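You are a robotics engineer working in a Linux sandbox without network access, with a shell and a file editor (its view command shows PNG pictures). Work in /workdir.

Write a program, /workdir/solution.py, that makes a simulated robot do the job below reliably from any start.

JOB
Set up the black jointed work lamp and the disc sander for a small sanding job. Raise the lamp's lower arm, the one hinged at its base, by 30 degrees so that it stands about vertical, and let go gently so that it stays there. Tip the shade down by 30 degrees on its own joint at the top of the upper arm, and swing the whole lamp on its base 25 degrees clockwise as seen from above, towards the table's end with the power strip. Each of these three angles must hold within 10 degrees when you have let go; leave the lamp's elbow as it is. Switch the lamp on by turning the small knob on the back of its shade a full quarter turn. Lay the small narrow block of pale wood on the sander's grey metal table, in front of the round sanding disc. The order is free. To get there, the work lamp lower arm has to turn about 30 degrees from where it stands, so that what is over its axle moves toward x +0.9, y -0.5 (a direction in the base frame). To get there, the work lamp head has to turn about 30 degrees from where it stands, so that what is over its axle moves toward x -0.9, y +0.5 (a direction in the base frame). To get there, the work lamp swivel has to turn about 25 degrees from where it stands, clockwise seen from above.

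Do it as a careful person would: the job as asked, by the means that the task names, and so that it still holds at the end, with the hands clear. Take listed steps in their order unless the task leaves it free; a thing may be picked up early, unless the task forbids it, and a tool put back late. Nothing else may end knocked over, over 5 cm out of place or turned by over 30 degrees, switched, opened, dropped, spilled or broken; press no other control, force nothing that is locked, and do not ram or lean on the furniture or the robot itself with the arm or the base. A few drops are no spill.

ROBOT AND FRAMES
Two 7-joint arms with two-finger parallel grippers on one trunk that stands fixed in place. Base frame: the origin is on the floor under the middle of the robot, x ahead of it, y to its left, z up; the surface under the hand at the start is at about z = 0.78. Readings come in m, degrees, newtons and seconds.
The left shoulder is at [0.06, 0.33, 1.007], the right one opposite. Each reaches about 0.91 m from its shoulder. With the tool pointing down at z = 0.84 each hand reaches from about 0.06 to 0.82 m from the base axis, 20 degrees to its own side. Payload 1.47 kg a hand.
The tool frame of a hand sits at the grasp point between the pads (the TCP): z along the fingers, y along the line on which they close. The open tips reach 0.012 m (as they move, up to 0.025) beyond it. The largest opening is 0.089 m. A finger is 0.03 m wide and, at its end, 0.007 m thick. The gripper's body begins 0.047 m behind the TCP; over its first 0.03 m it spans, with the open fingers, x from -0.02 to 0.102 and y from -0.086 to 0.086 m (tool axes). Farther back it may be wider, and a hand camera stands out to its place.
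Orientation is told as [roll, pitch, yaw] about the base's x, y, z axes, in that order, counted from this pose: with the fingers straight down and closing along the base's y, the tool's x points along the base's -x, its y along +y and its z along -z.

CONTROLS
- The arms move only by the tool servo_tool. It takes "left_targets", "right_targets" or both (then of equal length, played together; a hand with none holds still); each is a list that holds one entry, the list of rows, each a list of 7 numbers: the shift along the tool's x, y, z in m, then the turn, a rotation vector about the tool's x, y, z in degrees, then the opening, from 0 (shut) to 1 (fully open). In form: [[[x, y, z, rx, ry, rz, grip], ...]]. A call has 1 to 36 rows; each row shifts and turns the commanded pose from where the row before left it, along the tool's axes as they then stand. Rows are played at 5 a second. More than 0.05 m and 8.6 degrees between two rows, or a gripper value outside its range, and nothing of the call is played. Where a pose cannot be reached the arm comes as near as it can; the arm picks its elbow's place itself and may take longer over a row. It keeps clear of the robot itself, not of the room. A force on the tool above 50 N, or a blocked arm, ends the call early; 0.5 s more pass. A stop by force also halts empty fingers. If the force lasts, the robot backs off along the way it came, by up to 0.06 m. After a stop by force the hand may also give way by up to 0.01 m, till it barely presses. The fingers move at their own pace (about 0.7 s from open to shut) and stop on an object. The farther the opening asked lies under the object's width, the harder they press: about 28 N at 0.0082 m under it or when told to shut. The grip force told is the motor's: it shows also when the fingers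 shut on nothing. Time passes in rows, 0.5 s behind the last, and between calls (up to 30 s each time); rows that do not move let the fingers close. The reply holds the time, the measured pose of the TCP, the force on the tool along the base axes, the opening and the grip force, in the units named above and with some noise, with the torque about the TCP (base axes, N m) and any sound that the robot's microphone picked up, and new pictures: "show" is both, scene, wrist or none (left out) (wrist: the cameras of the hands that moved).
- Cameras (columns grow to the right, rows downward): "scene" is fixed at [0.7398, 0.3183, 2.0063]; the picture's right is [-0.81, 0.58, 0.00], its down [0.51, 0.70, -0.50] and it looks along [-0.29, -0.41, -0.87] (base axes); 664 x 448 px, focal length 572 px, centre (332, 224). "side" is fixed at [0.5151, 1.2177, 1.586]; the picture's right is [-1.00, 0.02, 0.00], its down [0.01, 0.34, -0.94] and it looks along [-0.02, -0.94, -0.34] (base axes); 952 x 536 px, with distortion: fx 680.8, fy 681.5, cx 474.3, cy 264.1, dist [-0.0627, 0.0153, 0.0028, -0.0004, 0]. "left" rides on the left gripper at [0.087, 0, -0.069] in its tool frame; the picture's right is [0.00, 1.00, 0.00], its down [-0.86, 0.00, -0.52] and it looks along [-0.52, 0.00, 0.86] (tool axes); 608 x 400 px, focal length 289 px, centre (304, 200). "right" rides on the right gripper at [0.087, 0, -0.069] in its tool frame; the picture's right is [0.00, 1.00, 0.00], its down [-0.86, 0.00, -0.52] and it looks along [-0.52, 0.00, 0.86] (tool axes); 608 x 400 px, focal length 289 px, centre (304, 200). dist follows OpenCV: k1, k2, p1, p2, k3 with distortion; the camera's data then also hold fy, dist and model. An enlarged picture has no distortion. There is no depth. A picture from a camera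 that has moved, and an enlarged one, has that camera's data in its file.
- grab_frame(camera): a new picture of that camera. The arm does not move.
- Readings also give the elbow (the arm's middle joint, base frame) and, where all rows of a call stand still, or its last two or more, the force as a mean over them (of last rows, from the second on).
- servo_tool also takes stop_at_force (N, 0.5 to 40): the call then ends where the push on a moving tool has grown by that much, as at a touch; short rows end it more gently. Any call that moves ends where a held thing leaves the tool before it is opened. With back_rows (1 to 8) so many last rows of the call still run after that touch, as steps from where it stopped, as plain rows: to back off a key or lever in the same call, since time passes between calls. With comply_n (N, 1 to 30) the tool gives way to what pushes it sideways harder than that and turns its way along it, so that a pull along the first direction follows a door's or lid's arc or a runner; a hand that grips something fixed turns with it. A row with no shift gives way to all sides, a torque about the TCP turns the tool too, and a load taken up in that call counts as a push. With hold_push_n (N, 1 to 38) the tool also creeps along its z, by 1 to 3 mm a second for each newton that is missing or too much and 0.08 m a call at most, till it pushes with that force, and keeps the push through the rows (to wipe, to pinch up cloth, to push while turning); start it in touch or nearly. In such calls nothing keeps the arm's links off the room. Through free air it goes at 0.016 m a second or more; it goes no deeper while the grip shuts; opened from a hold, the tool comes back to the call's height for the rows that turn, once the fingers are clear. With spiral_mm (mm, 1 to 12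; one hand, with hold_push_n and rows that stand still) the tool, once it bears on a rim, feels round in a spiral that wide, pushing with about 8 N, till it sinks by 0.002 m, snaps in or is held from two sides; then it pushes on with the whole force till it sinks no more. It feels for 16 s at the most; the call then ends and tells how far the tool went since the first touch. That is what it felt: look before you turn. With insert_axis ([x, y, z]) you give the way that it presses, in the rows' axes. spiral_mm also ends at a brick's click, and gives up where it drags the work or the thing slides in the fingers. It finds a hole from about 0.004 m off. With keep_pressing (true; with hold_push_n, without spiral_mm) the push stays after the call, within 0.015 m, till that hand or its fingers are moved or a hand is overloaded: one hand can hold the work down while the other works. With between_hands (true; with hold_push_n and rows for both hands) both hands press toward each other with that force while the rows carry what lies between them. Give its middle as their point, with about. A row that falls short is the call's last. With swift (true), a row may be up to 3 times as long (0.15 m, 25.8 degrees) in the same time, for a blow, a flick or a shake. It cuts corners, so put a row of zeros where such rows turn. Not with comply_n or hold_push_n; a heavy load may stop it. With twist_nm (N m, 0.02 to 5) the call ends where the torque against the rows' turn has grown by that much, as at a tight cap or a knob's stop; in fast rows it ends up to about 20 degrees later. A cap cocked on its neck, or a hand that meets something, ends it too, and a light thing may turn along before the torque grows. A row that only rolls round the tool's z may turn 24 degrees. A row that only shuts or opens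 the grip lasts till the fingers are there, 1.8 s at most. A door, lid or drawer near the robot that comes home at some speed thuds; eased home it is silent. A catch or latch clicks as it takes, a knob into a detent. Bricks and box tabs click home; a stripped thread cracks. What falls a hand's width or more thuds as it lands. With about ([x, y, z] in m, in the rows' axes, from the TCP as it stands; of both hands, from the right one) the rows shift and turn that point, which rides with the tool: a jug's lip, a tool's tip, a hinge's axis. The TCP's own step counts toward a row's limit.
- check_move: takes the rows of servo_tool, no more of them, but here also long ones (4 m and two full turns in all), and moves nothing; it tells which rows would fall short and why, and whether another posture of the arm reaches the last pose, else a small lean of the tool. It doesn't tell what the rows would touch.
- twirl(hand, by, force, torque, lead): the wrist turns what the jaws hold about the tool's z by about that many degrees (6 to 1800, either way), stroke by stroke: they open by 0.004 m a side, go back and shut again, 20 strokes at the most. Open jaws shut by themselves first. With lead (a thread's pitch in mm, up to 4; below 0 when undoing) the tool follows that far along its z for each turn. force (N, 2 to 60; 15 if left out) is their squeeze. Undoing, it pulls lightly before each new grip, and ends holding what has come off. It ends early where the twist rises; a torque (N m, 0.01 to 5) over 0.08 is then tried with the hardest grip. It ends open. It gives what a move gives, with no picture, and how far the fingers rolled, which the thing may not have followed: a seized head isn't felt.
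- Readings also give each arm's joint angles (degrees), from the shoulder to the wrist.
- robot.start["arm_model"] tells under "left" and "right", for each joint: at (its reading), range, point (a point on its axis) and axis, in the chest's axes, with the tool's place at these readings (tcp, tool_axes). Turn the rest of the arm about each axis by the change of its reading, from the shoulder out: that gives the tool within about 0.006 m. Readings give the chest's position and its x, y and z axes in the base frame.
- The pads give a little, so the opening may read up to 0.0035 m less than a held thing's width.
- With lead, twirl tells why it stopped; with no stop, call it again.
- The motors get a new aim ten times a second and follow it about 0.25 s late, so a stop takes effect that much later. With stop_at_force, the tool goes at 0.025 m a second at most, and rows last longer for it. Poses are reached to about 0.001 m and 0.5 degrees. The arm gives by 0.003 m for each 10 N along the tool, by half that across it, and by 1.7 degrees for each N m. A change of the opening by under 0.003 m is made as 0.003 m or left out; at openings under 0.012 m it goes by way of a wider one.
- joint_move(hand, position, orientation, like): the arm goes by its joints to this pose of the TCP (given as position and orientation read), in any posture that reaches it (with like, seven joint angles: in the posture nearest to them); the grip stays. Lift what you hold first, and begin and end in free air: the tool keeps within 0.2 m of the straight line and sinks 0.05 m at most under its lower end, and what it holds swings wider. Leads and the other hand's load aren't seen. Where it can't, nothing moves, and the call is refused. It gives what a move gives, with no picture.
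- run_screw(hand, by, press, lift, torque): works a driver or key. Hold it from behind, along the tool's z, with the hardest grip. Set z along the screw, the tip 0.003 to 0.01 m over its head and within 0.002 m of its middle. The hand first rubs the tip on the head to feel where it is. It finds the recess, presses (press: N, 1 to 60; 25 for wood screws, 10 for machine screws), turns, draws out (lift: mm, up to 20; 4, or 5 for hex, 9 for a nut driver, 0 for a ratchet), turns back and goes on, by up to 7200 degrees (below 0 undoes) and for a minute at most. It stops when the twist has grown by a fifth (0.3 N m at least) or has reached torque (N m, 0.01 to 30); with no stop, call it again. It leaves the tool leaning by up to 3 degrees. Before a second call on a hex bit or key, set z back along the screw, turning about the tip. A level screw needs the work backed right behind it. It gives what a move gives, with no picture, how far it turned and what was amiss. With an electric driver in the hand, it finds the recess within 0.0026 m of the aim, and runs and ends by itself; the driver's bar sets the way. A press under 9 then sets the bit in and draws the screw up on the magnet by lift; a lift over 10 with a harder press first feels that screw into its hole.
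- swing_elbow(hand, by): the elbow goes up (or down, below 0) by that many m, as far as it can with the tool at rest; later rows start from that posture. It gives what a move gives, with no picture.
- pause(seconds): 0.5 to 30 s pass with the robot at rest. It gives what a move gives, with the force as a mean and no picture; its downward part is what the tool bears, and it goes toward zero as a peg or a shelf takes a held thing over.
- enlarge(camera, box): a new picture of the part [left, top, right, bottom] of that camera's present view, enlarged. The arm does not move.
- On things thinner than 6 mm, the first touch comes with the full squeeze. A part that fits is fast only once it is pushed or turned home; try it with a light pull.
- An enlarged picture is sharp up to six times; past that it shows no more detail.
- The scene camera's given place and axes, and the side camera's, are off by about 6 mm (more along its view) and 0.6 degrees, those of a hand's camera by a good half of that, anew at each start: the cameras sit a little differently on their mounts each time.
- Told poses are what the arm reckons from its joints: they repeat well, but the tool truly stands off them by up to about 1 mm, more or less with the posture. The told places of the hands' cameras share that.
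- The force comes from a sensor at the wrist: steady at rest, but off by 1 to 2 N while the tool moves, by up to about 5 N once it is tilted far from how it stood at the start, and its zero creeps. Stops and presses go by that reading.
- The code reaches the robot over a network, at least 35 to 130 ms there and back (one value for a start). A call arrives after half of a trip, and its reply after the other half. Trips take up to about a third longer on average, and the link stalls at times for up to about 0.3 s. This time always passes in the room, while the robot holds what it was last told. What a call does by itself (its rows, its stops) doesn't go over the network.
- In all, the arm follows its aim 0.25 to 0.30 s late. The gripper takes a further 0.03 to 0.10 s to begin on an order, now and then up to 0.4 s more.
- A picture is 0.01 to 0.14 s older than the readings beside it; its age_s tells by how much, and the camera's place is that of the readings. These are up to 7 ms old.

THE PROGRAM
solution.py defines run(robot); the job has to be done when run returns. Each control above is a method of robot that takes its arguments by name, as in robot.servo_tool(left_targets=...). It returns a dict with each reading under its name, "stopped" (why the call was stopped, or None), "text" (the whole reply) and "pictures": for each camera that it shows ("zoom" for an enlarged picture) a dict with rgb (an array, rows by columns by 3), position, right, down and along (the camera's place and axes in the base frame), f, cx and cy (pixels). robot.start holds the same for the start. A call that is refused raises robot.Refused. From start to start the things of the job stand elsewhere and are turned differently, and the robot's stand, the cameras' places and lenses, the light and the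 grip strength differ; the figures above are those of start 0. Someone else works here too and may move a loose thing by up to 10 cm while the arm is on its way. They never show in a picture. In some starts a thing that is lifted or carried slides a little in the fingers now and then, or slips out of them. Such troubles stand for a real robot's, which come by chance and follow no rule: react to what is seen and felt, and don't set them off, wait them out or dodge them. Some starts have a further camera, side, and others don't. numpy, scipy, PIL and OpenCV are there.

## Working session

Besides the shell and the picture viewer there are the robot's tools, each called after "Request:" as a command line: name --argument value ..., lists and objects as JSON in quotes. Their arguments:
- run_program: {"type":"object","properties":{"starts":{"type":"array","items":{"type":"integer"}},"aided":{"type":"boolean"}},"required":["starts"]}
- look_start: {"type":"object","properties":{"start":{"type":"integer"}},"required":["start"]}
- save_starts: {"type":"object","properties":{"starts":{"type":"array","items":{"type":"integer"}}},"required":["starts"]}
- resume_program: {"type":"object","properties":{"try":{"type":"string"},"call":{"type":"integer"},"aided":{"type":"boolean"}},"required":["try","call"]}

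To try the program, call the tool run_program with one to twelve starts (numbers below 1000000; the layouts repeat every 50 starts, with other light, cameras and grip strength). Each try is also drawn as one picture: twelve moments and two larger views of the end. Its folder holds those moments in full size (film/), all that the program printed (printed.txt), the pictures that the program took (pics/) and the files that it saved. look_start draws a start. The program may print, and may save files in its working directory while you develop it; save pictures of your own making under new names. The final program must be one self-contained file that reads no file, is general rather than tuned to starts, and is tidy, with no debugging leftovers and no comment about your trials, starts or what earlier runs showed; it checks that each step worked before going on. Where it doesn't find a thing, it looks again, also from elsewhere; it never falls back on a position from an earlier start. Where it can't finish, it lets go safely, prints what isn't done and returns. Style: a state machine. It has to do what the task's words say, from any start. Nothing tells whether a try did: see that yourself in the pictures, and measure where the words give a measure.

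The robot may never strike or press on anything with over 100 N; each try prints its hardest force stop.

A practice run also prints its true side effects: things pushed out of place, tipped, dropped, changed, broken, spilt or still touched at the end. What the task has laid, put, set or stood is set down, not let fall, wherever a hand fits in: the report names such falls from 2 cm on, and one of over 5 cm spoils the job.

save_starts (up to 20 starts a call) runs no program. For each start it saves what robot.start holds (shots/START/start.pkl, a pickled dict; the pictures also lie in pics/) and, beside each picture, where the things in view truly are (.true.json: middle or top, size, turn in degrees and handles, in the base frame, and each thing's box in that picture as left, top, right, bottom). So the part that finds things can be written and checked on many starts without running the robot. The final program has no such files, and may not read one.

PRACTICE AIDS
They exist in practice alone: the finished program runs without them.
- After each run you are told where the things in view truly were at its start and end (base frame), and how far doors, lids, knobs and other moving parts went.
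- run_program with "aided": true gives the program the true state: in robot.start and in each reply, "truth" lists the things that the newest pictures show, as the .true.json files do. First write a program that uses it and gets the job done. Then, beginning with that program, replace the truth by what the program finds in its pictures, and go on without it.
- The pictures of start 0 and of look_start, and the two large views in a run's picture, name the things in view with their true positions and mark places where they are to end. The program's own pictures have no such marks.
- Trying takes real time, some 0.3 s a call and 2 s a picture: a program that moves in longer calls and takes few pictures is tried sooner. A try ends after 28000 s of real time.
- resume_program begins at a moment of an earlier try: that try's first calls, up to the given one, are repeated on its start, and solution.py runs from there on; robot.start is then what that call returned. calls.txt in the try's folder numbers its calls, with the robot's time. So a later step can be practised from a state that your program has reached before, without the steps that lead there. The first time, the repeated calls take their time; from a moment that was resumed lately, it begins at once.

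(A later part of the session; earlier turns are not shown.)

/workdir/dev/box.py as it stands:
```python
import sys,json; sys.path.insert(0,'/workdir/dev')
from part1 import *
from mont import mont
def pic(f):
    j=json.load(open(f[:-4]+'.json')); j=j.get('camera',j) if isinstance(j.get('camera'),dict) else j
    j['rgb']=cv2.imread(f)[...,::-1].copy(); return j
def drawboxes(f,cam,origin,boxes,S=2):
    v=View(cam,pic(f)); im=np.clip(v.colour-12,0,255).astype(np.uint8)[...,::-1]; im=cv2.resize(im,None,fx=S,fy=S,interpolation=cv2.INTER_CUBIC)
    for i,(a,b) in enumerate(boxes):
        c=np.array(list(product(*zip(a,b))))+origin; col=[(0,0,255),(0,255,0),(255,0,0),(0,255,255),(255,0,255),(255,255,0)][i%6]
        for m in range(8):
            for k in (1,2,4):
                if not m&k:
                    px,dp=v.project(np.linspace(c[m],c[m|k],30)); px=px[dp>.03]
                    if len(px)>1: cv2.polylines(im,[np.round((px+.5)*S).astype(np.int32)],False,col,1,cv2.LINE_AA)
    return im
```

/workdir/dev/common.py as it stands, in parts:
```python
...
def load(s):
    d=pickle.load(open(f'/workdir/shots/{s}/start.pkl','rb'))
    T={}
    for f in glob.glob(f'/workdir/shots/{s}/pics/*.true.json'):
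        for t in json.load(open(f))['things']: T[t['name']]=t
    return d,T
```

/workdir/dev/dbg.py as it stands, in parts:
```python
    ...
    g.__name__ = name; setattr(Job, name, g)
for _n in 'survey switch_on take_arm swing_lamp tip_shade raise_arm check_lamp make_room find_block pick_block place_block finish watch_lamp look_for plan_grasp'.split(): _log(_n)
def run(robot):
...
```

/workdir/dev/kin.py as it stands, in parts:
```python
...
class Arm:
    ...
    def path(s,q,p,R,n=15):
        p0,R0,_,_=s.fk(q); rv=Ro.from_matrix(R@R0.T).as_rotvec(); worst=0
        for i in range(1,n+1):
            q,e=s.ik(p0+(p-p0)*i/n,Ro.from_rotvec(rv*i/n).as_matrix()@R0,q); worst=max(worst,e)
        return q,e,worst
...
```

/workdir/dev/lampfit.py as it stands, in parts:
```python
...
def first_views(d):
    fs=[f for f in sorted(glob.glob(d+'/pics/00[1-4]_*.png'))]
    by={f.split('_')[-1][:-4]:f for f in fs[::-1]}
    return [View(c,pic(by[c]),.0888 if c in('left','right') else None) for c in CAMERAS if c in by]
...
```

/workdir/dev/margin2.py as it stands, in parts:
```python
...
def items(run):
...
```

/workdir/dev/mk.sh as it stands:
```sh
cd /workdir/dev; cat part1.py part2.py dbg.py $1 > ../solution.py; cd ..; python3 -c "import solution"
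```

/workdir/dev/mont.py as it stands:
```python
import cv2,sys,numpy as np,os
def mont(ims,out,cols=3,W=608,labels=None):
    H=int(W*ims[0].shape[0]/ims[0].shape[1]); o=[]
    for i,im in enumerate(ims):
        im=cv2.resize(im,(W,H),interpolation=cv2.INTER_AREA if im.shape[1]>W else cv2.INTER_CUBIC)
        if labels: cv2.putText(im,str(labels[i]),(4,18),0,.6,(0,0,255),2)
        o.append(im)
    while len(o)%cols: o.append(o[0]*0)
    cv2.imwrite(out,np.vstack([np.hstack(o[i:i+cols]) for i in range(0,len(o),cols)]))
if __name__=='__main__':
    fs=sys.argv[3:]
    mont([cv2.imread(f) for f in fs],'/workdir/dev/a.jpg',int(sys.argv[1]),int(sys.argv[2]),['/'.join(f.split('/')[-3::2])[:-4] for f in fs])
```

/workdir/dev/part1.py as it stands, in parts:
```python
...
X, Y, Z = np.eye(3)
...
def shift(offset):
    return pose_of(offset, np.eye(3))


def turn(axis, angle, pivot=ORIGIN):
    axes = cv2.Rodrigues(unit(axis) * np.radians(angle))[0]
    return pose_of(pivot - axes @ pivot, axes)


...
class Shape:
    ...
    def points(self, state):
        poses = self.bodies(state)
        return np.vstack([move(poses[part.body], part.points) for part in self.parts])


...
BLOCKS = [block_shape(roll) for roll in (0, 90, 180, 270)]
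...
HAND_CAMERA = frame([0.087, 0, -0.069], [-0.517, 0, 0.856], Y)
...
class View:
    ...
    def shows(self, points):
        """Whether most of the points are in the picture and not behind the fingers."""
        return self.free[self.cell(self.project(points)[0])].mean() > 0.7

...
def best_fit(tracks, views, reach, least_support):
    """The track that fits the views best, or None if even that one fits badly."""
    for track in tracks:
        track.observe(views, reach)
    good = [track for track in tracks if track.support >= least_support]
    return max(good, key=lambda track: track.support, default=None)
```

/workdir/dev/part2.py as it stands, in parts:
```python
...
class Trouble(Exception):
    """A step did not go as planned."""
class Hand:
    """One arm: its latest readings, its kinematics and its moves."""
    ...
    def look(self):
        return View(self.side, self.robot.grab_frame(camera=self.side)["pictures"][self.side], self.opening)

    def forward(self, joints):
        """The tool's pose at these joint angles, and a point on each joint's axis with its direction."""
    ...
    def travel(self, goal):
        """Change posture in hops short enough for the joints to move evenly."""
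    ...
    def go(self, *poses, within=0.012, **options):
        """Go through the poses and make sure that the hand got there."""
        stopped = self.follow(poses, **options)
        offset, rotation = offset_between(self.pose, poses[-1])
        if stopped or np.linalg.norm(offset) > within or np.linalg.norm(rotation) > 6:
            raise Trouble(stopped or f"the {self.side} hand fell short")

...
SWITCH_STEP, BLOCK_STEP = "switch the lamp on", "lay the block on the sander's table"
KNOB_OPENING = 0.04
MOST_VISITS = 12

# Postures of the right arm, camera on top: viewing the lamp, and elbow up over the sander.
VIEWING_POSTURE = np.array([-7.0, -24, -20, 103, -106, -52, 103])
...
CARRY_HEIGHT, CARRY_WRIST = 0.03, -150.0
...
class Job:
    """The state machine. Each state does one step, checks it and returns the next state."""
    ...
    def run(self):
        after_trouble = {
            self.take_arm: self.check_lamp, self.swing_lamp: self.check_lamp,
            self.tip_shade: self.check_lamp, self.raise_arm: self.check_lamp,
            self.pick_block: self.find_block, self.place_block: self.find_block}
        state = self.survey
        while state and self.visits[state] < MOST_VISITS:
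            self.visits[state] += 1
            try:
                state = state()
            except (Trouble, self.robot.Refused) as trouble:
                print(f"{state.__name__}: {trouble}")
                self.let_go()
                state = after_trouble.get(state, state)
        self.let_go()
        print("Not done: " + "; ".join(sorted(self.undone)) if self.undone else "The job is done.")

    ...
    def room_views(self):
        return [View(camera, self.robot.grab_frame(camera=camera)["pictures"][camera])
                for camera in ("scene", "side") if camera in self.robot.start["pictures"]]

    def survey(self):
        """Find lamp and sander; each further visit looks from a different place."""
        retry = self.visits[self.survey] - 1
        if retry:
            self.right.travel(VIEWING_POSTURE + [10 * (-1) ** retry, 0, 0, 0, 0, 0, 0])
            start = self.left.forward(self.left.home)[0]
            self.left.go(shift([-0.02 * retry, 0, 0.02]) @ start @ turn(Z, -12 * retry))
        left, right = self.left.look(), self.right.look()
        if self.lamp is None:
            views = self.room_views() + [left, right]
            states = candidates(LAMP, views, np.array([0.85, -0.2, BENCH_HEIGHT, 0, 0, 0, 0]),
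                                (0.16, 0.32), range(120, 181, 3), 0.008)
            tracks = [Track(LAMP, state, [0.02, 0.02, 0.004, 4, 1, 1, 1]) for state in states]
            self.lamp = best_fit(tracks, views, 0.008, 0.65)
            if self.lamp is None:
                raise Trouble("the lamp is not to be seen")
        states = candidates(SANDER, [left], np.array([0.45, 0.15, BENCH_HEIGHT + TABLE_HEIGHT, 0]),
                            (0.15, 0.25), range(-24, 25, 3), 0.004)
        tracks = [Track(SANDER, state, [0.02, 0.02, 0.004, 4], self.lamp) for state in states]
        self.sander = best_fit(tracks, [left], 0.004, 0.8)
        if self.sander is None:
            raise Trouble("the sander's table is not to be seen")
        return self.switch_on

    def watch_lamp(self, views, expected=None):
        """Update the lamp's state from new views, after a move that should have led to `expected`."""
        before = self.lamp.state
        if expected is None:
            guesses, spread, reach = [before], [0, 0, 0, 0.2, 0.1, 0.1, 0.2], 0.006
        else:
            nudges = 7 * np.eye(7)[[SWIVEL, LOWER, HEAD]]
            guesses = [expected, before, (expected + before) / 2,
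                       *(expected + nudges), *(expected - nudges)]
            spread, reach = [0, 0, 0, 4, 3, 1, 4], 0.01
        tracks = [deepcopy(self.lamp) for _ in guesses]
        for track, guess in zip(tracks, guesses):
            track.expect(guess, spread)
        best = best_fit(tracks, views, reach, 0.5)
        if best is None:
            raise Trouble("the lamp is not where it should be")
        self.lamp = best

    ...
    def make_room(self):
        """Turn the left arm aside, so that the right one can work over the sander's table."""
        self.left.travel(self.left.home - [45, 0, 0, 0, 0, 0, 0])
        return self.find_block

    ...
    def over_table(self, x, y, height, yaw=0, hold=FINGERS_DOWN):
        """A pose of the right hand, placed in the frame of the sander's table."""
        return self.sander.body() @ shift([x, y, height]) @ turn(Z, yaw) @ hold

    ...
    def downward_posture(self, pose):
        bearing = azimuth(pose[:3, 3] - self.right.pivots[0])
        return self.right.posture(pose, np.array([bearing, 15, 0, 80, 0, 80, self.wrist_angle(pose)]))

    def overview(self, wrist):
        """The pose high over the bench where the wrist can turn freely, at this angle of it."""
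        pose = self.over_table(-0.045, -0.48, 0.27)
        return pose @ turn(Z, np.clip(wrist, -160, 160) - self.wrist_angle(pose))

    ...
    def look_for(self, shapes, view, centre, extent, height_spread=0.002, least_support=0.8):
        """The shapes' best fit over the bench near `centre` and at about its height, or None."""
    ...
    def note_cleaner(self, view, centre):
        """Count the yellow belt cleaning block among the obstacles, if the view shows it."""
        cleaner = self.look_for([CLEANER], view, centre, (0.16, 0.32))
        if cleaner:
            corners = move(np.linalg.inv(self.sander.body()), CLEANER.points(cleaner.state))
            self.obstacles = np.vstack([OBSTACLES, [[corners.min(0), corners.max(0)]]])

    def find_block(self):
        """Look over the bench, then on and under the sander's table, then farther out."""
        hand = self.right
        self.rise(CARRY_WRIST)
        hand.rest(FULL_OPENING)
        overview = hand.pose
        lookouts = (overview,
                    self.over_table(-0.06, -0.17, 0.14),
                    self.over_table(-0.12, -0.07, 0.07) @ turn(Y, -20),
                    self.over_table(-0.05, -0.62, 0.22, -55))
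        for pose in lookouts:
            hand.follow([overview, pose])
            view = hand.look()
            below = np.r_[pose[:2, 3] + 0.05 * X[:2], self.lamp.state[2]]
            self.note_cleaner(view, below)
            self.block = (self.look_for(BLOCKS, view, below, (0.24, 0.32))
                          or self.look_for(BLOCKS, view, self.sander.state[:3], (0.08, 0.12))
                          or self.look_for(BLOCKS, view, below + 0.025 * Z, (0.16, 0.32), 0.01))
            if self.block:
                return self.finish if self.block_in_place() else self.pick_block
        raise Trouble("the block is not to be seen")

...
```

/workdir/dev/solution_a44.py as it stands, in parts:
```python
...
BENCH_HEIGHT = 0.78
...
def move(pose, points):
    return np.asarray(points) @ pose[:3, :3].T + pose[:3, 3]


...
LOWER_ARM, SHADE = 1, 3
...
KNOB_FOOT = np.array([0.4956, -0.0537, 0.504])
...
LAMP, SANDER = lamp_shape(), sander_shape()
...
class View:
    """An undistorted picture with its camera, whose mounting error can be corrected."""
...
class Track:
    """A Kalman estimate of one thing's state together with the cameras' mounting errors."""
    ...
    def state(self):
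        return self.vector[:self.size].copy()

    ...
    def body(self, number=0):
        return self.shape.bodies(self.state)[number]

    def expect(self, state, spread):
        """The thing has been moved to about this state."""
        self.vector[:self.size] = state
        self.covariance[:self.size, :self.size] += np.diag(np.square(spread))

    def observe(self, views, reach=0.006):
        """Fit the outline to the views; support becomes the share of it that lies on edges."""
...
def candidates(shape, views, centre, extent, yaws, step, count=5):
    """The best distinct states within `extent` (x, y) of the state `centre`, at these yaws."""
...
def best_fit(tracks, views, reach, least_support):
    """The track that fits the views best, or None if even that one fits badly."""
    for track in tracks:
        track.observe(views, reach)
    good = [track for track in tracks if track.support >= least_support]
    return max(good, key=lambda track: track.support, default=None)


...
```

```bash
cd /workdir; python3 - <<'E'
import pickle,glob,numpy as np
for s in sorted(int(d.split('/')[1]) for d in glob.glob('shots/*')):
    st=pickle.load(open(f'shots/{s}/start.pkl','rb'))
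    print(s,np.round(st['left_joint angles']).astype(int),np.round(st['right_joint angles']).astype(int),np.round(st['left_position'],2),np.round(st['right_position'],2),round(st['chest position'][2],2),'side' in st['pictures'])
print(st['arm_model']['left']['range'])
E
```

```text
0 [  90  -52  -33   97  -32  126 -132] [  65  -42  -30   99  -22  117 -148] [0.33 0.33 1.23] [ 0.33 -0.33  1.23] 1.01 True
1 [  87  -51  -33   97  -31  125 -134] [  60  -40  -28   99  -20  116 -151] [0.33 0.33 1.23] [ 0.33 -0.33  1.23] 1.01 True
2 [  87  -51  -33   97  -31  125 -134] [  60  -40  -28   99  -20  116 -151] [0.33 0.33 1.23] [ 0.33 -0.33  1.23] 1.01 True
3 [  90  -52  -33   97  -32  126 -132] [  65  -42  -30   99  -22  117 -148] [0.33 0.33 1.23] [ 0.33 -0.33  1.23] 1.01 True
4 [  87  -51  -33   97  -31  125 -134] [  60  -40  -28   99  -20  116 -151] [0.33 0.33 1.23] [ 0.33 -0.33  1.23] 1.01 True
5 [  87  -51  -33   97  -31  125 -134] [  60  -40  -28   99  -20  116 -151] [0.33 0.33 1.23] [ 0.33 -0.33  1.23] 1.01 True
6 [  87  -51  -33   97  -31  125 -134] [  60  -40  -28   99  -20  116 -151] [0.33 0.33 1.23] [ 0.33 -0.33  1.23] 1.01 True
7 [  90  -52  -33   97  -32  126 -132] [  65  -42  -30   99  -22  117 -148] [0.33 0.33 1.23] [ 0.33 -0.33  1.23] 1.01 True
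8 [  87  -51  -33   97  -31  125 -134] [  60  -40  -28   99  -20  116 -151] [0.33 0.33 1.23] [ 0.33 -0.33  1.23] 1.01 True
9 [  87  -51  -33   97  -31  125 -134] [  60  -40  -28   99  -20  116 -151] [0.33 0.33 1.23] [ 0.33 -0.33  1.23] 1.01 True
10 [ 102  -43  -51   82  -39  122 -143] [-52 -38  26 100  17 114 156] [0.43 0.33 1.23] [ 0.33 -0.33  1.23] 1.01 True
11 [  90  -52  -33   97  -32  126 -132] [  65  -42  -30   99  -22  117 -148] [0.33 0.33 1.23] [ 0.33 -0.33  1.23] 1.01 True
12 [  90  -52  -33   97  -32  126 -132] [  65  -42  -30   99  -22  117 -148] [0.33 0.33 1.23] [ 0.33 -0.33  1.23] 1.01 True
13 [  90  -52  -33   97  -32  126 -132] [  65  -42  -30   99  -22  117 -148] [0.33 0.33 1.23] [ 0.33 -0.33  1.23] 1.01 True
14 [  87  -51  -33   97  -31  125 -134] [  60  -40  -28   99  -20  116 -151] [0.33 0.33 1.23] [ 0.33 -0.33  1.23] 1.01 True
15 [  90  -52  -33   97  -32  126 -132] [  65  -42  -30   99  -22  117 -148] [0.33 0.33 1.23] [ 0.33 -0.33  1.23] 1.01 True
16 [  90  -52  -32   97  -32  126 -132] [  65  -42  -30   99  -22  117 -148] [0.33 0.33 1.23] [ 0.33 -0.33  1.23] 1.01 True
17 [  90  -52  -33   97  -32  126 -132] [  65  -42  -30   99  -22  117 -149] [0.33 0.33 1.23] [ 0.33 -0.33  1.23] 1.01 True
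18 [  90  -52  -33   97  -32  126 -132] [  65  -42  -30   99  -22  117 -148] [0.33 0.33 1.23] [ 0.33 -0.33  1.23] 1.01 True
19 [  87  -51  -33   97  -31  125 -134] [  60  -40  -28   99  -20  116 -151] [0.33 0.33 1.23] [ 0.33 -0.33  1.23] 1.01 True
20 [  90  -52  -33   97  -32  126 -132] [  65  -42  -30   99  -22  117 -148] [0.33 0.33 1.23] [ 0.33 -0.33  1.23] 1.01 True
21 [  87  -51  -33   97  -31  125 -134] [  60  -40  -28   99  -20  116 -151] [0.33 0.33 1.23] [ 0.33 -0.33  1.23] 1.01 True
22 [  87  -51  -32   97  -31  125 -134] [  60  -40  -28   99  -20  116 -151] [0.33 0.33 1.23] [ 0.33 -0.33  1.23] 1.01 True
23 [  90  -52  -33   97  -32  126 -132] [  65  -42  -30   99  -22  117 -148] [0.33 0.33 1.23] [ 0.33 -0.33  1.23] 1.01 True
24 [  87  -51  -33   97  -31  125 -134] [  60  -40  -28   99  -20  116 -151] [0.33 0.33 1.23] [ 0.33 -0.33  1.23] 1.01 True
25 [  90  -52  -33   97  -32  126 -132] [  65  -42  -30   99  -22  117 -148] [0.33 0.33 1.23] [ 0.33 -0.33  1.23] 1.01 True
26 [  87  -51  -33   97  -31  125 -134] [  60  -40  -28   99  -20  116 -151] [0.33 0.33 1.23] [ 0.33 -0.33  1.23] 1.01 True
27 [  87  -51  -33   97  -31  125 -134] [  60  -40  -28   99  -20  116 -151] [0.33 0.33 1.23] [ 0.33 -0.33  1.23] 1.01 True
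28 [  90  -52  -33   97  -32  126 -132] [  65  -42  -30   99  -22  117 -148] [0.33 0.33 1.23] [ 0.33 -0.33  1.23] 1.01 True
29 [  90  -52  -33   97  -32  126 -132] [  65  -42  -30   99  -22  117 -148] [0.33 0.33 1.23] [ 0.33 -0.33  1.23] 1.01 True
30 [  87  -51  -33   97  -31  125 -134] [  60  -40  -28   99  -20  116 -151] [0.33 0.33 1.23] [ 0.33 -0.33  1.23] 1.01 True
31 [  87  -51  -33   97  -31  125 -134] [  60  -40  -28   99  -20  116 -151] [0.33 0.33 1.23] [ 0.33 -0.33  1.23] 1.01 True
32 [  90  -52  -33   97  -32  126 -132] [  65  -42  -30   99  -22  117 -148] [0.33 0.33 1.23] [ 0.33 -0.33  1.23] 1.01 True
33 [  87  -51  -33   97  -31  125 -134] [  60  -40  -28   99  -20  116 -151] [0.33 0.33 1.23] [ 0.33 -0.33  1.23] 1.01 True
34 [-61 -40  28  99  20 116 151] [  60  -40  -28   99  -20  116 -151] [0.33 0.33 1.23] [ 0.33 -0.33  1.23] 1.01 True
35 [  87  -51  -33   97  -31  125 -134] [  60  -40  -28   99  -20  116 -151] [0.33 0.33 1.23] [ 0.33 -0.33  1.23] 1.01 True
36 [  87  -51  -33   97  -31  125 -134] [  60  -40  -28   99  -20  116 -151] [0.33 0.33 1.23] [ 0.33 -0.33  1.23] 1.01 True
37 [  90  -52  -33   97  -32  126 -132] [  65  -42  -30   99  -22  117 -148] [0.33 0.33 1.23] [ 0.33 -0.33  1.23] 1.01 True
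38 [  90  -52  -33   97  -32  126 -132] [  65  -42  -30   99  -22  117 -148] [0.33 0.33 1.23] [ 0.33 -0.33  1.23] 1.01 True
39 [  87  -51  -33   97  -31  125 -134] [  60  -40  -28   99  -20  116 -151] [0.33 0.33 1.23] [ 0.33 -0.33  1.23] 1.01 True
[[-175.0, 175.0], [-116.0, 118.0], [-175.0, 175.0], [-3.0, 181.0], [-175.0, 175.0], [-95.0, 178.0], [-175.0, 175.0]]
```

Request:
save_starts --starts '[150,151,152,153,154,155,156,157,158,159,160,161,162,163,164,165,166,167,168,169]'

```text
shots/150: start.pkl, pics/000_scene.true.json, pics/000_right.true.json, pics/000_left.true.json, pics/000_side.true.json
shots/151: start.pkl, pics/000_scene.true.json, pics/000_right.true.json, pics/000_left.true.json, pics/000_side.true.json
shots/152: start.pkl, pics/000_scene.true.json, pics/000_right.true.json, pics/000_left.true.json, pics/000_side.true.json
shots/153: start.pkl, pics/000_scene.true.json, pics/000_right.true.json, pics/000_left.true.json, pics/000_side.true.json
shots/154: start.pkl, pics/000_scene.true.json, pics/000_right.true.json, pics/000_left.true.json, pics/000_side.true.json
shots/155: start.pkl, pics/000_scene.true.json, pics/000_right.true.json, pics/000_left.true.json, pics/000_side.true.json
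shots/156: start.pkl, pics/000_scene.true.json, pics/000_right.true.json, pics/000_left.true.json, pics/000_side.true.json
shots/157: start.pkl, pics/000_scene.true.json, pics/000_right.true.json, pics/000_left.true.json, pics/000_side.true.json
shots/158: start.pkl, pics/000_scene.true.json, pics/000_right.true.json, pics/000_left.true.json, pics/000_side.true.json
shots/159: start.pkl, pics/000_scene.true.json, pics/000_right.true.json, pics/000_left.true.json, pics/000_side.true.json
shots/160: start.pkl, pics/000_scene.true.json, pics/000_right.true.json, pics/000_left.true.json, pics/000_side.true.json
shots/161: start.pkl, pics/000_scene.true.json, pics/000_right.true.json, pics/000_left.true.json, pics/000_side.true.json
shots/162: start.pkl, pics/000_scene.true.json, pics/000_right.true.json, pics/000_left.true.json, pics/000_side.true.json
shots/163: start.pkl, pics/000_scene.true.json, pics/000_right.true.json, pics/000_left.true.json, pics/000_side.true.json
shots/164: start.pkl, pics/000_scene.true.json, pics/000_right.true.json, pics/000_left.true.json, pics/000_side.true.json
shots/165: start.pkl, pics/000_scene.true.json, pics/000_right.true.json, pics/000_left.true.json, pics/000_side.true.json
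shots/166: start.pkl, pics/000_scene.true.json, pics/000_right.true.json, pics/000_left.true.json, pics/000_side.true.json
shots/167: start.pkl, pics/000_scene.true.json, pics/000_right.true.json, pics/000_left.true.json, pics/000_side.true.json
shots/168: start.pkl, pics/000_scene.true.json, pics/000_right.true.json, pics/000_left.true.json, pics/000_side.true.json
shots/169: start.pkl, pics/000_scene.true.json, pics/000_right.true.json, pics/000_left.true.json, pics/000_side.true.json
```

Request:
save_starts --starts '[170,171,172,173,174,175,176,177,178,179,180,181,182,183,184,185,186,187,188,189]'

```text
shots/170: start.pkl, pics/000_scene.true.json, pics/000_right.true.json, pics/000_left.true.json, pics/000_side.true.json
shots/171: start.pkl, pics/000_scene.true.json, pics/000_right.true.json, pics/000_left.true.json, pics/000_side.true.json
shots/172: start.pkl, pics/000_scene.true.json, pics/000_right.true.json, pics/000_left.true.json, pics/000_side.true.json
shots/173: start.pkl, pics/000_scene.true.json, pics/000_right.true.json, pics/000_left.true.json, pics/000_side.true.json
shots/174: start.pkl, pics/000_scene.true.json, pics/000_right.true.json, pics/000_left.true.json, pics/000_side.true.json
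shots/175: start.pkl, pics/000_scene.true.json, pics/000_right.true.json, pics/000_left.true.json, pics/000_side.true.json
shots/176: start.pkl, pics/000_scene.true.json, pics/000_right.true.json, pics/000_left.true.json, pics/000_side.true.json
shots/177: start.pkl, pics/000_scene.true.json, pics/000_right.true.json, pics/000_left.true.json, pics/000_side.true.json
shots/178: start.pkl, pics/000_scene.true.json, pics/000_right.true.json, pics/000_left.true.json, pics/000_side.true.json
shots/179: start.pkl, pics/000_scene.true.json, pics/000_right.true.json, pics/000_left.true.json, pics/000_side.true.json
shots/180: start.pkl, pics/000_scene.true.json, pics/000_right.true.json, pics/000_left.true.json, pics/000_side.true.json
shots/181: start.pkl, pics/000_scene.true.json, pics/000_right.true.json, pics/000_left.true.json, pics/000_side.true.json
shots/182: start.pkl, pics/000_scene.true.json, pics/000_right.true.json, pics/000_left.true.json, pics/000_side.true.json
shots/183: start.pkl, pics/000_scene.true.json, pics/000_right.true.json, pics/000_left.true.json, pics/000_side.true.json
shots/184: start.pkl, pics/000_scene.true.json, pics/000_right.true.json, pics/000_left.true.json, pics/000_side.true.json
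shots/185: start.pkl, pics/000_scene.true.json, pics/000_right.true.json, pics/000_left.true.json, pics/000_side.true.json
shots/186: start.pkl, pics/000_scene.true.json, pics/000_right.true.json, pics/000_left.true.json, pics/000_side.true.json
shots/187: start.pkl, pics/000_scene.true.json, pics/000_right.true.json, pics/000_left.true.json, pics/000_side.true.json
shots/188: start.pkl, pics/000_scene.true.json, pics/000_right.true.json, pics/000_left.true.json, pics/000_side.true.json
shots/189: start.pkl, pics/000_scene.true.json, pics/000_right.true.json, pics/000_left.true.json, pics/000_side.true.json
```

```bash
cd /workdir; cat > dev/surv.py <<'E'
import os; os.environ['OMP_NUM_THREADS']=os.environ['OPENBLAS_NUM_THREADS']='1'
import sys,pickle,glob; sys.path.insert(0,'/workdir/dev')
from box import *
from multiprocessing import Pool
np.set_printoptions(precision=3,suppress=True,linewidth=170); cv2.setNumThreads(1)
def truth(s):
    T={}
    for f in glob.glob(f'/workdir/shots/{s}/pics/*.true.json'):
        j=json.load(open(f)); j=j if isinstance(j,list) else next(v for v in j.values() if isinstance(v,list) and v and isinstance(v[0],dict))
        for x in j: T[x['name']]=x
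    return T
def work(a):
    s,side=a
    st=pickle.load(open(f'/workdir/shots/{s}/start.pkl','rb')); T=truth(s)
    views=[View(c,p,.0888 if c in('left','right') else None) for c,p in st['pictures'].items() if side or c!='side']
    states=candidates(LAMP,views,np.array([0.85,-0.2,BENCH_HEIGHT,0,0,0,0]),(0.16,0.32),range(120,181,3),0.008)
    tr=[Track(LAMP,x,[0.02,0.02,0.004,4,1,1,1]) for x in states]
    b=best_fit(tr,views,0.008,0.0)
    k=np.array(T['disc sander table']['centre'])+[0.036,-0.034,0.425]
    e=move(b.body(SHADE),KNOB_FOOT)-k
    left=[v for v in views if v.camera==2]
    states=candidates(SANDER,left,np.array([0.45,0.15,0.873,0]),(0.15,0.25),range(-24,25,3),0.004)
    sb=best_fit([Track(SANDER,x,[0.02,0.02,0.004,4],b) for x in states],left,0.004,0)
    return s,side,round(b.support,2),e,round(b.state[3]-148.6,1),round(sb.support,2),sb.state[:2]-T['disc sander table']['centre'][:2],np.round(st['left_joint angles'][0]),np.round(st['right_joint angles'][0]),'side' in st['pictures']
if __name__=='__main__':
    S=sorted(int(d.split('/')[-1]) for d in glob.glob('/workdir/shots/*'))
    with Pool(8) as P: R=P.map(work,[(s,side) for s in S for side in (1,0)])
    for side in (1,0):
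        Q=[r for r in R if r[1]==side]; Q.sort(key=lambda r:-np.linalg.norm(r[3]))
        print('side',side,'median',np.median([np.linalg.norm(r[3]) for r in Q]),'min sup',sorted(r[2] for r in Q)[:4])
        for r in Q[:7]: print(*r)
    print('sander sup',sorted(r[5] for r in R)[:6],'err',sorted(round(np.linalg.norm(r[6]),3) for r in R)[-6:])
    print('odd',[(r[0],r[7],r[8]) for r in R if r[1] and (abs(r[7]-88)>5 or abs(r[8]-62)>5)],'no side',[r[0] for r in R if r[1] and not r[9]])
E
nproc; time python3 dev/surv.py
```

```text
2
side 1 median 0.006522208955164066 min sup [np.float64(0.77), np.float64(0.78), np.float64(0.79), np.float64(0.79)]
22 1 0.91 [ 0.008  0.012 -0.003] 0.2 0.97 [ 0.003 -0.002] 87.0 60.0 True
160 1 0.91 [ 0.009  0.006 -0.008] 0.5 0.98 [ 0.005 -0.001] 87.0 60.0 True
18 1 0.83 [ 0.012 -0.001 -0.005] 0.5 0.97 [-0.001  0.004] 90.0 65.0 True
157 1 0.86 [0.009 0.009 0.   ] 0.5 0.98 [-0.001  0.001] 90.0 65.0 True
166 1 0.86 [0.007 0.01  0.001] 1.3 0.97 [-0.001  0.006] 90.0 65.0 True
168 1 0.84 [ 0.01  -0.001 -0.006] -0.3 0.98 [-0.004 -0.   ] 90.0 65.0 True
32 1 0.85 [ 0.007  0.009 -0.001] 0.5 0.98 [ 0.002 -0.003] 90.0 65.0 True
side 0 median 0.008875976966443443 min sup [np.float64(0.74), np.float64(0.75), np.float64(0.77), np.float64(0.78)]
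168 0 0.82 [ 0.022  0.017 -0.004] 1.1 0.98 [-0.004 -0.   ] 90.0 65.0 True
28 0 0.83 [0.017 0.02  0.003] 1.6 0.95 [-0.001 -0.002] 90.0 65.0 True
14 0 0.95 [0.008 0.022 0.001] 0.8 0.96 [0.    0.004] 87.0 60.0 True
152 0 0.84 [0.011 0.02  0.003] 1.6 0.97 [0.003 0.002] 87.0 60.0 True
26 0 0.86 [0.012 0.016 0.003] 0.4 0.96 [-0.001  0.001] 87.0 60.0 True
39 0 0.85 [-0.01  -0.014  0.004] -0.4 0.98 [0.009 0.   ] 87.0 60.0 True
18 0 0.79 [ 0.011  0.013 -0.004] 1.0 0.97 [-0.001  0.004] 90.0 65.0 True
sander sup [np.float64(0.95), np.float64(0.95), np.float64(0.95), np.float64(0.95), np.float64(0.95), np.float64(0.95)] err [np.float64(0.009), np.float64(0.009), np.float64(0.009), np.float64(0.009), np.float64(0.01), np.float64(0.01)]
odd [(10, np.float64(102.0), np.float64(-52.0)), (34, np.float64(-61.0), np.float64(60.0)), (189, np.float64(-61.0), np.float64(60.0))] no side []
real	5m37.438s
user	10m54.441s
sys	0m10.885s
```

```bash
cd /workdir; cat > dev/pull.py <<'E'
import os; os.environ['OMP_NUM_THREADS']=os.environ['OPENBLAS_NUM_THREADS']='1'
import sys,pickle,glob,re; sys.path.insert(0,'/workdir/dev')
from lampfit import *
from surv import truth
from multiprocessing import Pool
cv2.setNumThreads(1)
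def work(d):
    s=int(d.split('start')[1]); k=np.array(truth(s%50)['disc sander table']['centre'])+[0.036,-0.034,0.425]
    base=k-[0.47,0.114,1.284]+[0.865,-0.19,0.78]
    views=[v for v in first_views(d) if v.camera!=1]
    b=Track(LAMP,np.r_[base,148.6,0,0,0],[0.02,0.02,0.004,4,1,1,1]); b.observe(views,0.008)
    v=View('left',pic(sorted(glob.glob(d+'/pics/*_left.png'))[2]),.0888)
    rng=np.random.default_rng(s); out=[]
    for size in (0.012,0.02,0.028,0.036):
        a=rng.uniform(0,6.3); t0=deepcopy(b); e=np.array([np.cos(a),np.sin(a),rng.normal()*.2])*size
        t0.vector[3]+=rng.normal()*1; t0.vector[:3]+=k+e-move(t0.body(SHADE),KNOB_FOOT)
        row=[]
        for reach in (0.006,0.012,0.024):
            t=deepcopy(t0); t.expect(t.state,[0,0,0,.2,.1,.1,.2]); t.observe([v],reach)
            row.append((t.support,np.linalg.norm(move(t.body(SHADE),KNOB_FOOT)-k)))
        out.append(row)
    return out
if __name__=='__main__':
    D=sorted(glob.glob('/workdir/runs/02[345]_start*'))
    with Pool(2) as P: R=np.array(P.map(work,D))
    np.save('/workdir/dev/pull.npy',R)
    print('share within 8 mm, by size (rows) and reach (cols)\n',(R[...,1]<.008).mean(0))
    best=np.take_along_axis(R,R[...,0].argmax(2)[...,None,None],2)[:,:,0]
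    print('best of three',(best[...,1]<.008).mean(0),'max err',best[...,1].max(0),'min sup',best[...,0].min(0))
    print('support of good fits',np.sort(R[...,0][R[...,1]<.006])[:8],'of bad',np.sort(R[...,0][R[...,1]>.012])[-8:])
E
time python3 dev/pull.py
```

```text
share within 8 mm, by size (rows) and reach (cols)
 [[0.844 0.906 0.594]
 [0.344 0.719 0.719]
 [0.031 0.312 0.344]
 [0.    0.    0.094]]
best of three [0.906 0.781 0.375 0.094] max err [0.009 0.011 0.017 0.025] min sup [0.829 0.8   0.733 0.475]
support of good fits [0.516 0.519 0.631 0.739 0.743 0.751 0.8   0.805] of bad [0.869 0.875 0.879 0.879 0.884 0.885 0.894 0.902]
real	0m11.030s
user	0m21.098s
sys	0m0.223s
```

```bash
cd /workdir; python3 - <<'E'
s=open('dev/pull.py').read()
a=s.index("        row=[]"); b=s.index("        out.append(row)")
s=s[:a]+'''        row=[]
        for sp in (0,0.005,0.01):
            t1=t0
            for n,w in enumerate((v,v2)):
                ts=[]
                for reach in (0.006,0.012,0.024):
                    t=deepcopy(t1); q=sp*(n==0); t.expect(t.state,[q,q,q/4,.2,.1,.1,.2]); t.observe([w],reach); ts.append(t)
                t1=max(ts,key=lambda t:t.support)
            row.append((t1.support,np.linalg.norm(move(t1.body(SHADE),KNOB_FOOT)-k),abs(t1.state[3]-148.6),np.linalg.norm(t1.state[:3]-base)))
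'''+s[b:]
s=s.replace("    rng=","    v2=View('left',pic(sorted(glob.glob(d+'/pics/*_left.png'))[3]),.0888)\n    rng=").replace("(0.012,0.02,0.028,0.036)","(0.0,0.012,0.02,0.028,0.036)")
s=s[:s.index("    np.save")]+'''    for i,n in enumerate(('support','knob','yaw','base')): print(n,'median\\n',np.median(R[...,i],0),'worst\\n',R[...,i].min(0) if i==0 else R[...,i].max(0))
'''
s=s.replace("D=sorted(glob.glob('/workdir/runs/02[345]_start*'))","D=[d for d in sorted(glob.glob('/workdir/runs/02[345]_start*')) if d[-2:] not in ('32','34')]")
open('dev/pull2.py','w').write(s)
E
time python3 dev/pull2.py
```

```text
support median
 [[0.825 0.827 0.827]
 [0.825 0.825 0.825]
 [0.825 0.826 0.825]
 [0.822 0.823 0.824]
 [0.82  0.821 0.82 ]] worst
 [[0.767 0.77  0.769]
 [0.767 0.769 0.768]
 [0.771 0.772 0.774]
 [0.775 0.775 0.774]
 [0.74  0.655 0.67 ]]
knob median
 [[0.002 0.002 0.002]
 [0.002 0.002 0.002]
 [0.003 0.002 0.002]
 [0.006 0.003 0.003]
 [0.006 0.004 0.003]] worst
 [[0.005 0.005 0.005]
 [0.007 0.006 0.006]
 [0.007 0.006 0.005]
 [0.011 0.008 0.007]
 [0.013 0.009 0.007]]
yaw median
 [[0.152 0.14  0.127]
 [0.24  0.189 0.195]
 [0.242 0.205 0.188]
 [0.208 0.169 0.138]
 [0.306 0.206 0.189]] worst
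 [[0.455 0.442 0.446]
 [0.674 0.545 0.512]
 [0.51  0.448 0.418]
 [0.662 0.644 0.698]
 [0.873 2.362 2.158]]
base median
 [[0.004 0.004 0.004]
 [0.005 0.005 0.004]
 [0.005 0.004 0.004]
 [0.007 0.005 0.004]
 [0.008 0.005 0.004]] worst
 [[0.009 0.009 0.009]
 [0.012 0.011 0.011]
 [0.01  0.01  0.01 ]
 [0.014 0.011 0.01 ]
 [0.019 0.025 0.022]]
real	1m5.741s
user	2m2.836s
sys	0m0.124s
```

```bash
cd /workdir; python3 - <<'E'
import sys; sys.path.insert(0,'dev')
from surv import *
L=[]
for s in range(40):
    T=truth(s); c=np.array(T['disc sander table']['centre']); b=np.array(T['wood scrap']['centre'])
    y=T.get('belt cleaning block'); 
    L.append((s,(b-c)[:2].round(2),b[:2].round(2),round(float(np.hypot(*b[:2])),2),y and (np.array(y['centre'])-c)[:2].round(2)))
for l in sorted(L,key=lambda l:-l[1][0])[:8]: print(*l)
print('y range',min(l[1][1] for l in L),max(l[1][1] for l in L),'x min',min(l[1][0] for l in L))
print('yellow x',sorted(set(l[4][0] for l in L if l[4] is not None)))
from part1 import *
exec(open('dev/part2.py').read())
class R: start=pickle.load(open('shots/34/start.pkl','rb'))
h=Hand(R,'left'); ready=np.array([88.,-52,-33,97,-32,126,-133])
for aside in (45,):
    a=np.eye(7)[0]*aside
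    for j in [h.joints,*np.linspace(h.joints-a,ready-a,7),ready]:
        p,piv,_=h.forward(j); print(j.round(),p[:3,3],'z',p[:3,2],'elbow',piv[3])
E
```

```text
34 [ 0.29 -0.61] [ 0.72 -0.36] 0.81 None
26 [ 0.17 -0.68] [ 0.6  -0.49] 0.77 None
38 [ 0.16 -0.68] [ 0.59 -0.54] 0.8 None
23 [ 0.12 -0.69] [ 0.55 -0.55] 0.78 [-0.03 -0.49]
5 [ 0.1  -0.68] [ 0.53 -0.43] 0.69 [-0.03 -0.5 ]
8 [ 0.1 -0.7] [ 0.54 -0.45] 0.7 [-0.03 -0.49]
24 [ 0.1  -0.68] [ 0.54 -0.48] 0.72 None
21 [ 0.09 -0.54] [ 0.57 -0.34] 0.67 [-0.03 -0.52]
y range -0.72 -0.38 x min -0.06
yellow x [np.float64(-0.03), np.float64(0.02)]
[-61. -40.  28.  99.  20. 116. 151.] [0.327 0.33  1.229] z [-0.    -0.005 -1.   ] elbow [0.007 0.184 1.261]
[-106.  -40.   28.   99.   20.  116.  151.] [0.249 0.519 1.229] z [ 0.003 -0.003 -1.   ] elbow [0.126 0.189 1.261]
[-81. -42.  18.  99.  12. 118. 104.] [0.231 0.464 1.257] z [-0.006  0.07  -0.998] elbow [0.051 0.17  1.258]
[-56. -44.   8.  98.   3. 119.  56.] [0.199 0.436 1.276] z [ 0.025  0.113 -0.993] elbow [-0.027  0.188  1.254]
[-31. -46.  -2.  98.  -6. 121.   9.] [0.17  0.441 1.284] z [ 0.067  0.114 -0.991] elbow [-0.09   0.241  1.248]
[ -7. -48. -12.  98. -15. 123. -38.] [0.162 0.469 1.279] z [ 0.087  0.077 -0.993] elbow [-0.124  0.32   1.241]
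[ 18. -50. -23.  97. -23. 124. -86.] [0.187 0.504 1.259] z [ 0.063  0.029 -0.998] elbow [-0.117  0.41   1.232]
[  43.  -52.  -33.   97.  -32.  126. -133.] [0.246 0.524 1.227] z [-0.008  0.003 -1.   ] elbow [-0.069  0.49   1.222]
[  88.  -52.  -33.   97.  -32.  126. -133.] [0.329 0.336 1.227] z [-0.004  0.008 -1.   ] elbow [0.082 0.535 1.222]
```

```bash
cd /workdir; cp dev/part1.py dev/part1_v5.py; cp dev/part2.py dev/part2_v5.py; python3 - <<'E'
p='/workdir/dev/part2.py'; s=open(p).read()
def rep(a,b):
    global s
    assert s.count(a)==1,(a,s.count(a)); s=s.replace(a,b)
rep('''# Postures of the right arm, camera on top''','''# Postures of the left arm, elbow out: over the bench with wrist travel for the knob, and aside.
READY_POSTURE = np.array([88.0, -52, -33, 97, -32, 126, -133])
ASIDE = np.array([-45.0, 0, 0, 0, 0, 0, 0])

# Postures of the right arm, camera on top''')
rep('''        after_trouble = {
            self.take_arm''','''        after_trouble = {
            self.switch_on: self.survey,
            self.take_arm''')
rep("        state = self.survey\n","        state = self.get_ready\n")
a=s.index("    def survey(self):"); b=s.index("        states = candidates(SANDER")
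s=s[:a]+'''    def get_ready(self):
        """Bring the left arm into its working posture; a large change is made clear of the lamp."""
        if np.abs(self.left.joints - READY_POSTURE).max() > 30:
            self.left.travel(np.r_[max(self.left.joints[0] + ASIDE[0], -150), self.left.joints[1:]])
            self.left.travel(READY_POSTURE + ASIDE)
            self.left.travel(READY_POSTURE)
        return self.survey

    def survey(self):
        """Find lamp and sander; each further visit looks from a different place."""
        if self.visits[self.survey] > 1:
            place = self.visits[self.survey] % 4
            self.right.travel(VIEWING_POSTURE + [10 * (-1) ** place, 0, 0, 0, 0, 0, 0])
            ready = self.left.forward(READY_POSTURE)[0]
            self.left.go(shift([-0.02 * place, 0, 0.02]) @ ready @ turn(Z, -12 * place))
        left = self.left.look()
        views = self.room_views() + [left, self.right.look()]
        states = candidates(LAMP, views, np.array([0.85, -0.2, BENCH_HEIGHT, 0, 0, 0, 0]),
                            (0.16, 0.32), range(120, 181, 3), 0.008)
        tracks = [Track(LAMP, state, [0.02, 0.02, 0.004, 4, 1, 1, 1]) for state in states]
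        self.lamp = best_fit(tracks, views, 0.008, 0.65)
        if self.lamp is None:
            raise Trouble("the lamp is not to be seen")
        self.lamp.expect(self.lamp.state, DISTANT_VIEW_SPREAD)
'''+s[b:]
rep('''KNOB_OPENING = 0.04
''','''DISTANT_VIEW_SPREAD = [0.007, 0.007, 0.002, 0, 0, 0, 0]
KNOB_OPENING = 0.04
''')
rep("guesses, spread, reach = [before], [0, 0, 0, 0.2, 0.1, 0.1, 0.2], 0.006",
    "guesses, spread, reach = [before] * 3, [0, 0, 0, 0.2, 0.1, 0.1, 0.2], (0.006, 0.012, 0.024)")
rep("self.left.travel(self.left.home - [45, 0, 0, 0, 0, 0, 0])","self.left.travel(READY_POSTURE + ASIDE)")
rep('''                    self.over_table(-0.05, -0.62, 0.22, -55))
''','''                    self.over_table(-0.05, -0.62, 0.22, -55),
                    self.over_table(0.1, -0.55, 0.2, -20))
''')
rep("pose[:2, 3] + 0.05 * X[:2]","pose[:2, 3] + 0.14 * X[:2]")
rep("self.look_for(BLOCKS, view, below, (0.24, 0.32))","self.look_for(BLOCKS, view, below, (0.28, 0.32))")
rep("self.note_cleaner(view, below)","self.note_cleaner(view, below - 0.09 * X)")
rep("below + 0.025 * Z, (0.16, 0.32), 0.01))","below + [-0.09, 0, 0.025], (0.16, 0.32), 0.01))")
open(p,'w').write(s)
p='/workdir/dev/part1.py'; s=open(p).read()
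rep('''    for track in tracks:
        track.observe(views, reach)
''','''    for track, its_reach in zip(tracks, np.broadcast_to(reach, len(tracks))):
        track.observe(views, its_reach)
''')
open(p,'w').write(s)
E
sed -i "s/'survey switch_on/'get_ready survey switch_on/" dev/dbg.py
cat > dev/seen.py <<'E'
import sys,pickle; sys.path.insert(0,'/workdir/dev')
from box import *
exec(open('/workdir/dev/part2.py').read())
class R: start=pickle.load(open('/workdir/shots/0/start.pkl','rb'))
for tx,ty in ((.434,.148),(.484,.098),(.384,.248)):
    j=Job(R); j.sander=Track(SANDER,[tx,ty,.873,0],[1]*4)
    poses=[j.overview(CARRY_WRIST),j.over_table(-0.06,-0.17,0.14),j.over_table(-0.05,-0.62,0.22,-55),j.over_table(0.1,-0.55,0.2,-20)]
    print([j.downward_posture(p) is not None and j.downward_posture(p).round()[6] for p in poses])
    V=[]
    for p in poses:
        v=View('right',R.start['pictures']['right'],.089); v.pose=p@HAND_CAMERA; V.append(v)
    if tx!=.434: continue
    for x in np.arange(.4,-.13,-.04):
        print('%5.2f'%x,' '.join(''.join(str(i+1) if v.shows(BLOCKS[0].points(np.array([tx+x,ty+y,.78,45]))) and abs(ty+y-poses[i][1,3])<.32 and abs(tx+x-poses[i][0,3]-.14)<.28 else '.' for i,v in enumerate(V)) for y in np.arange(-.2,-.93,-.05)))
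E
python3 dev/seen.py; sh dev/mk.sh
```

```text
[np.float64(-150.0), np.float64(-136.0), np.float64(-149.0), np.float64(-169.0)]
 0.40 .... ...4 ...4 ...4 .... .... .... ...4 ...4 ...4 ...4 ...4 ...4 .... ....
 0.36 1... 1..4 1..4 ...4 .... .... ..34 1.34 1.34 1..4 1..4 1..4 1..4 .... ..3.
 0.32 12.. 12.4 12.4 1..4 ...4 ...4 1.34 1.34 1.34 1..4 1..4 1..4 1... .... ..3.
 0.28 12.. 12.4 12.4 1..4 1..4 ..34 1.34 1.34 1.34 1..4 1..4 1..4 1... ..3. ..3.
 0.24 12.. 12.4 12.4 1..4 1..4 1.34 1.34 1.34 1.34 1.34 1..4 1..4 1.3. ..3. ..3.
 0.20 12.. 12.4 1..4 1..4 1..4 1.34 1.34 1.34 1.34 1.34 1.34 1.34 1.34 ..3. ..3.
 0.16 12.. 12.4 1..4 1..4 1.34 1.34 1.34 1.34 1.34 1.34 1.34 1.34 1.34 ..34 ..3.
 0.12 12.. 12.. 1..4 1..4 1.34 1.34 1.34 1.34 1.34 1.34 1.34 1.34 ..34 ..34 ..3.
 0.08 12.. 12.. 12.. 1..4 1..4 1234 1.34 1.34 1.34 1.34 1.34 1.34 ..34 ..34 ..3.
 0.04 12.. 12.. 12.. 12.. 12.. 1234 1.34 1.34 1.34 1.34 1.34 1.34 1.34 ..34 ..3.
 0.00 12.. 12.. 12.. 12.. 12.. 12.. 1.3. 1.34 1.34 1.34 1.34 1.34 1.34 ..34 ..3.
-0.04 .2.. .2.. 12.. 12.. 12.. 12.. 1.3. 1.3. 1.3. 1.34 1.34 1.34 1.34 ..3. ..3.
-0.08 .2.. .2.. .2.. 12.. 12.. 1... 1... 1.3. 1.3. 1.3. 1.3. 1.3. 1.3. ..3. ....
-0.12 .2.. .2.. .2.. .2.. 12.. 1... 1... 1.3. 1.3. 1.3. 1.3. 1.3. 1.3. ..3. ..3.
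[np.float64(-150.0), np.float64(-145.0), np.float64(-152.0), np.float64(-172.0)]
[np.float64(-150.0), np.float64(-123.0), np.float64(-134.0), np.float64(-156.0)]
```

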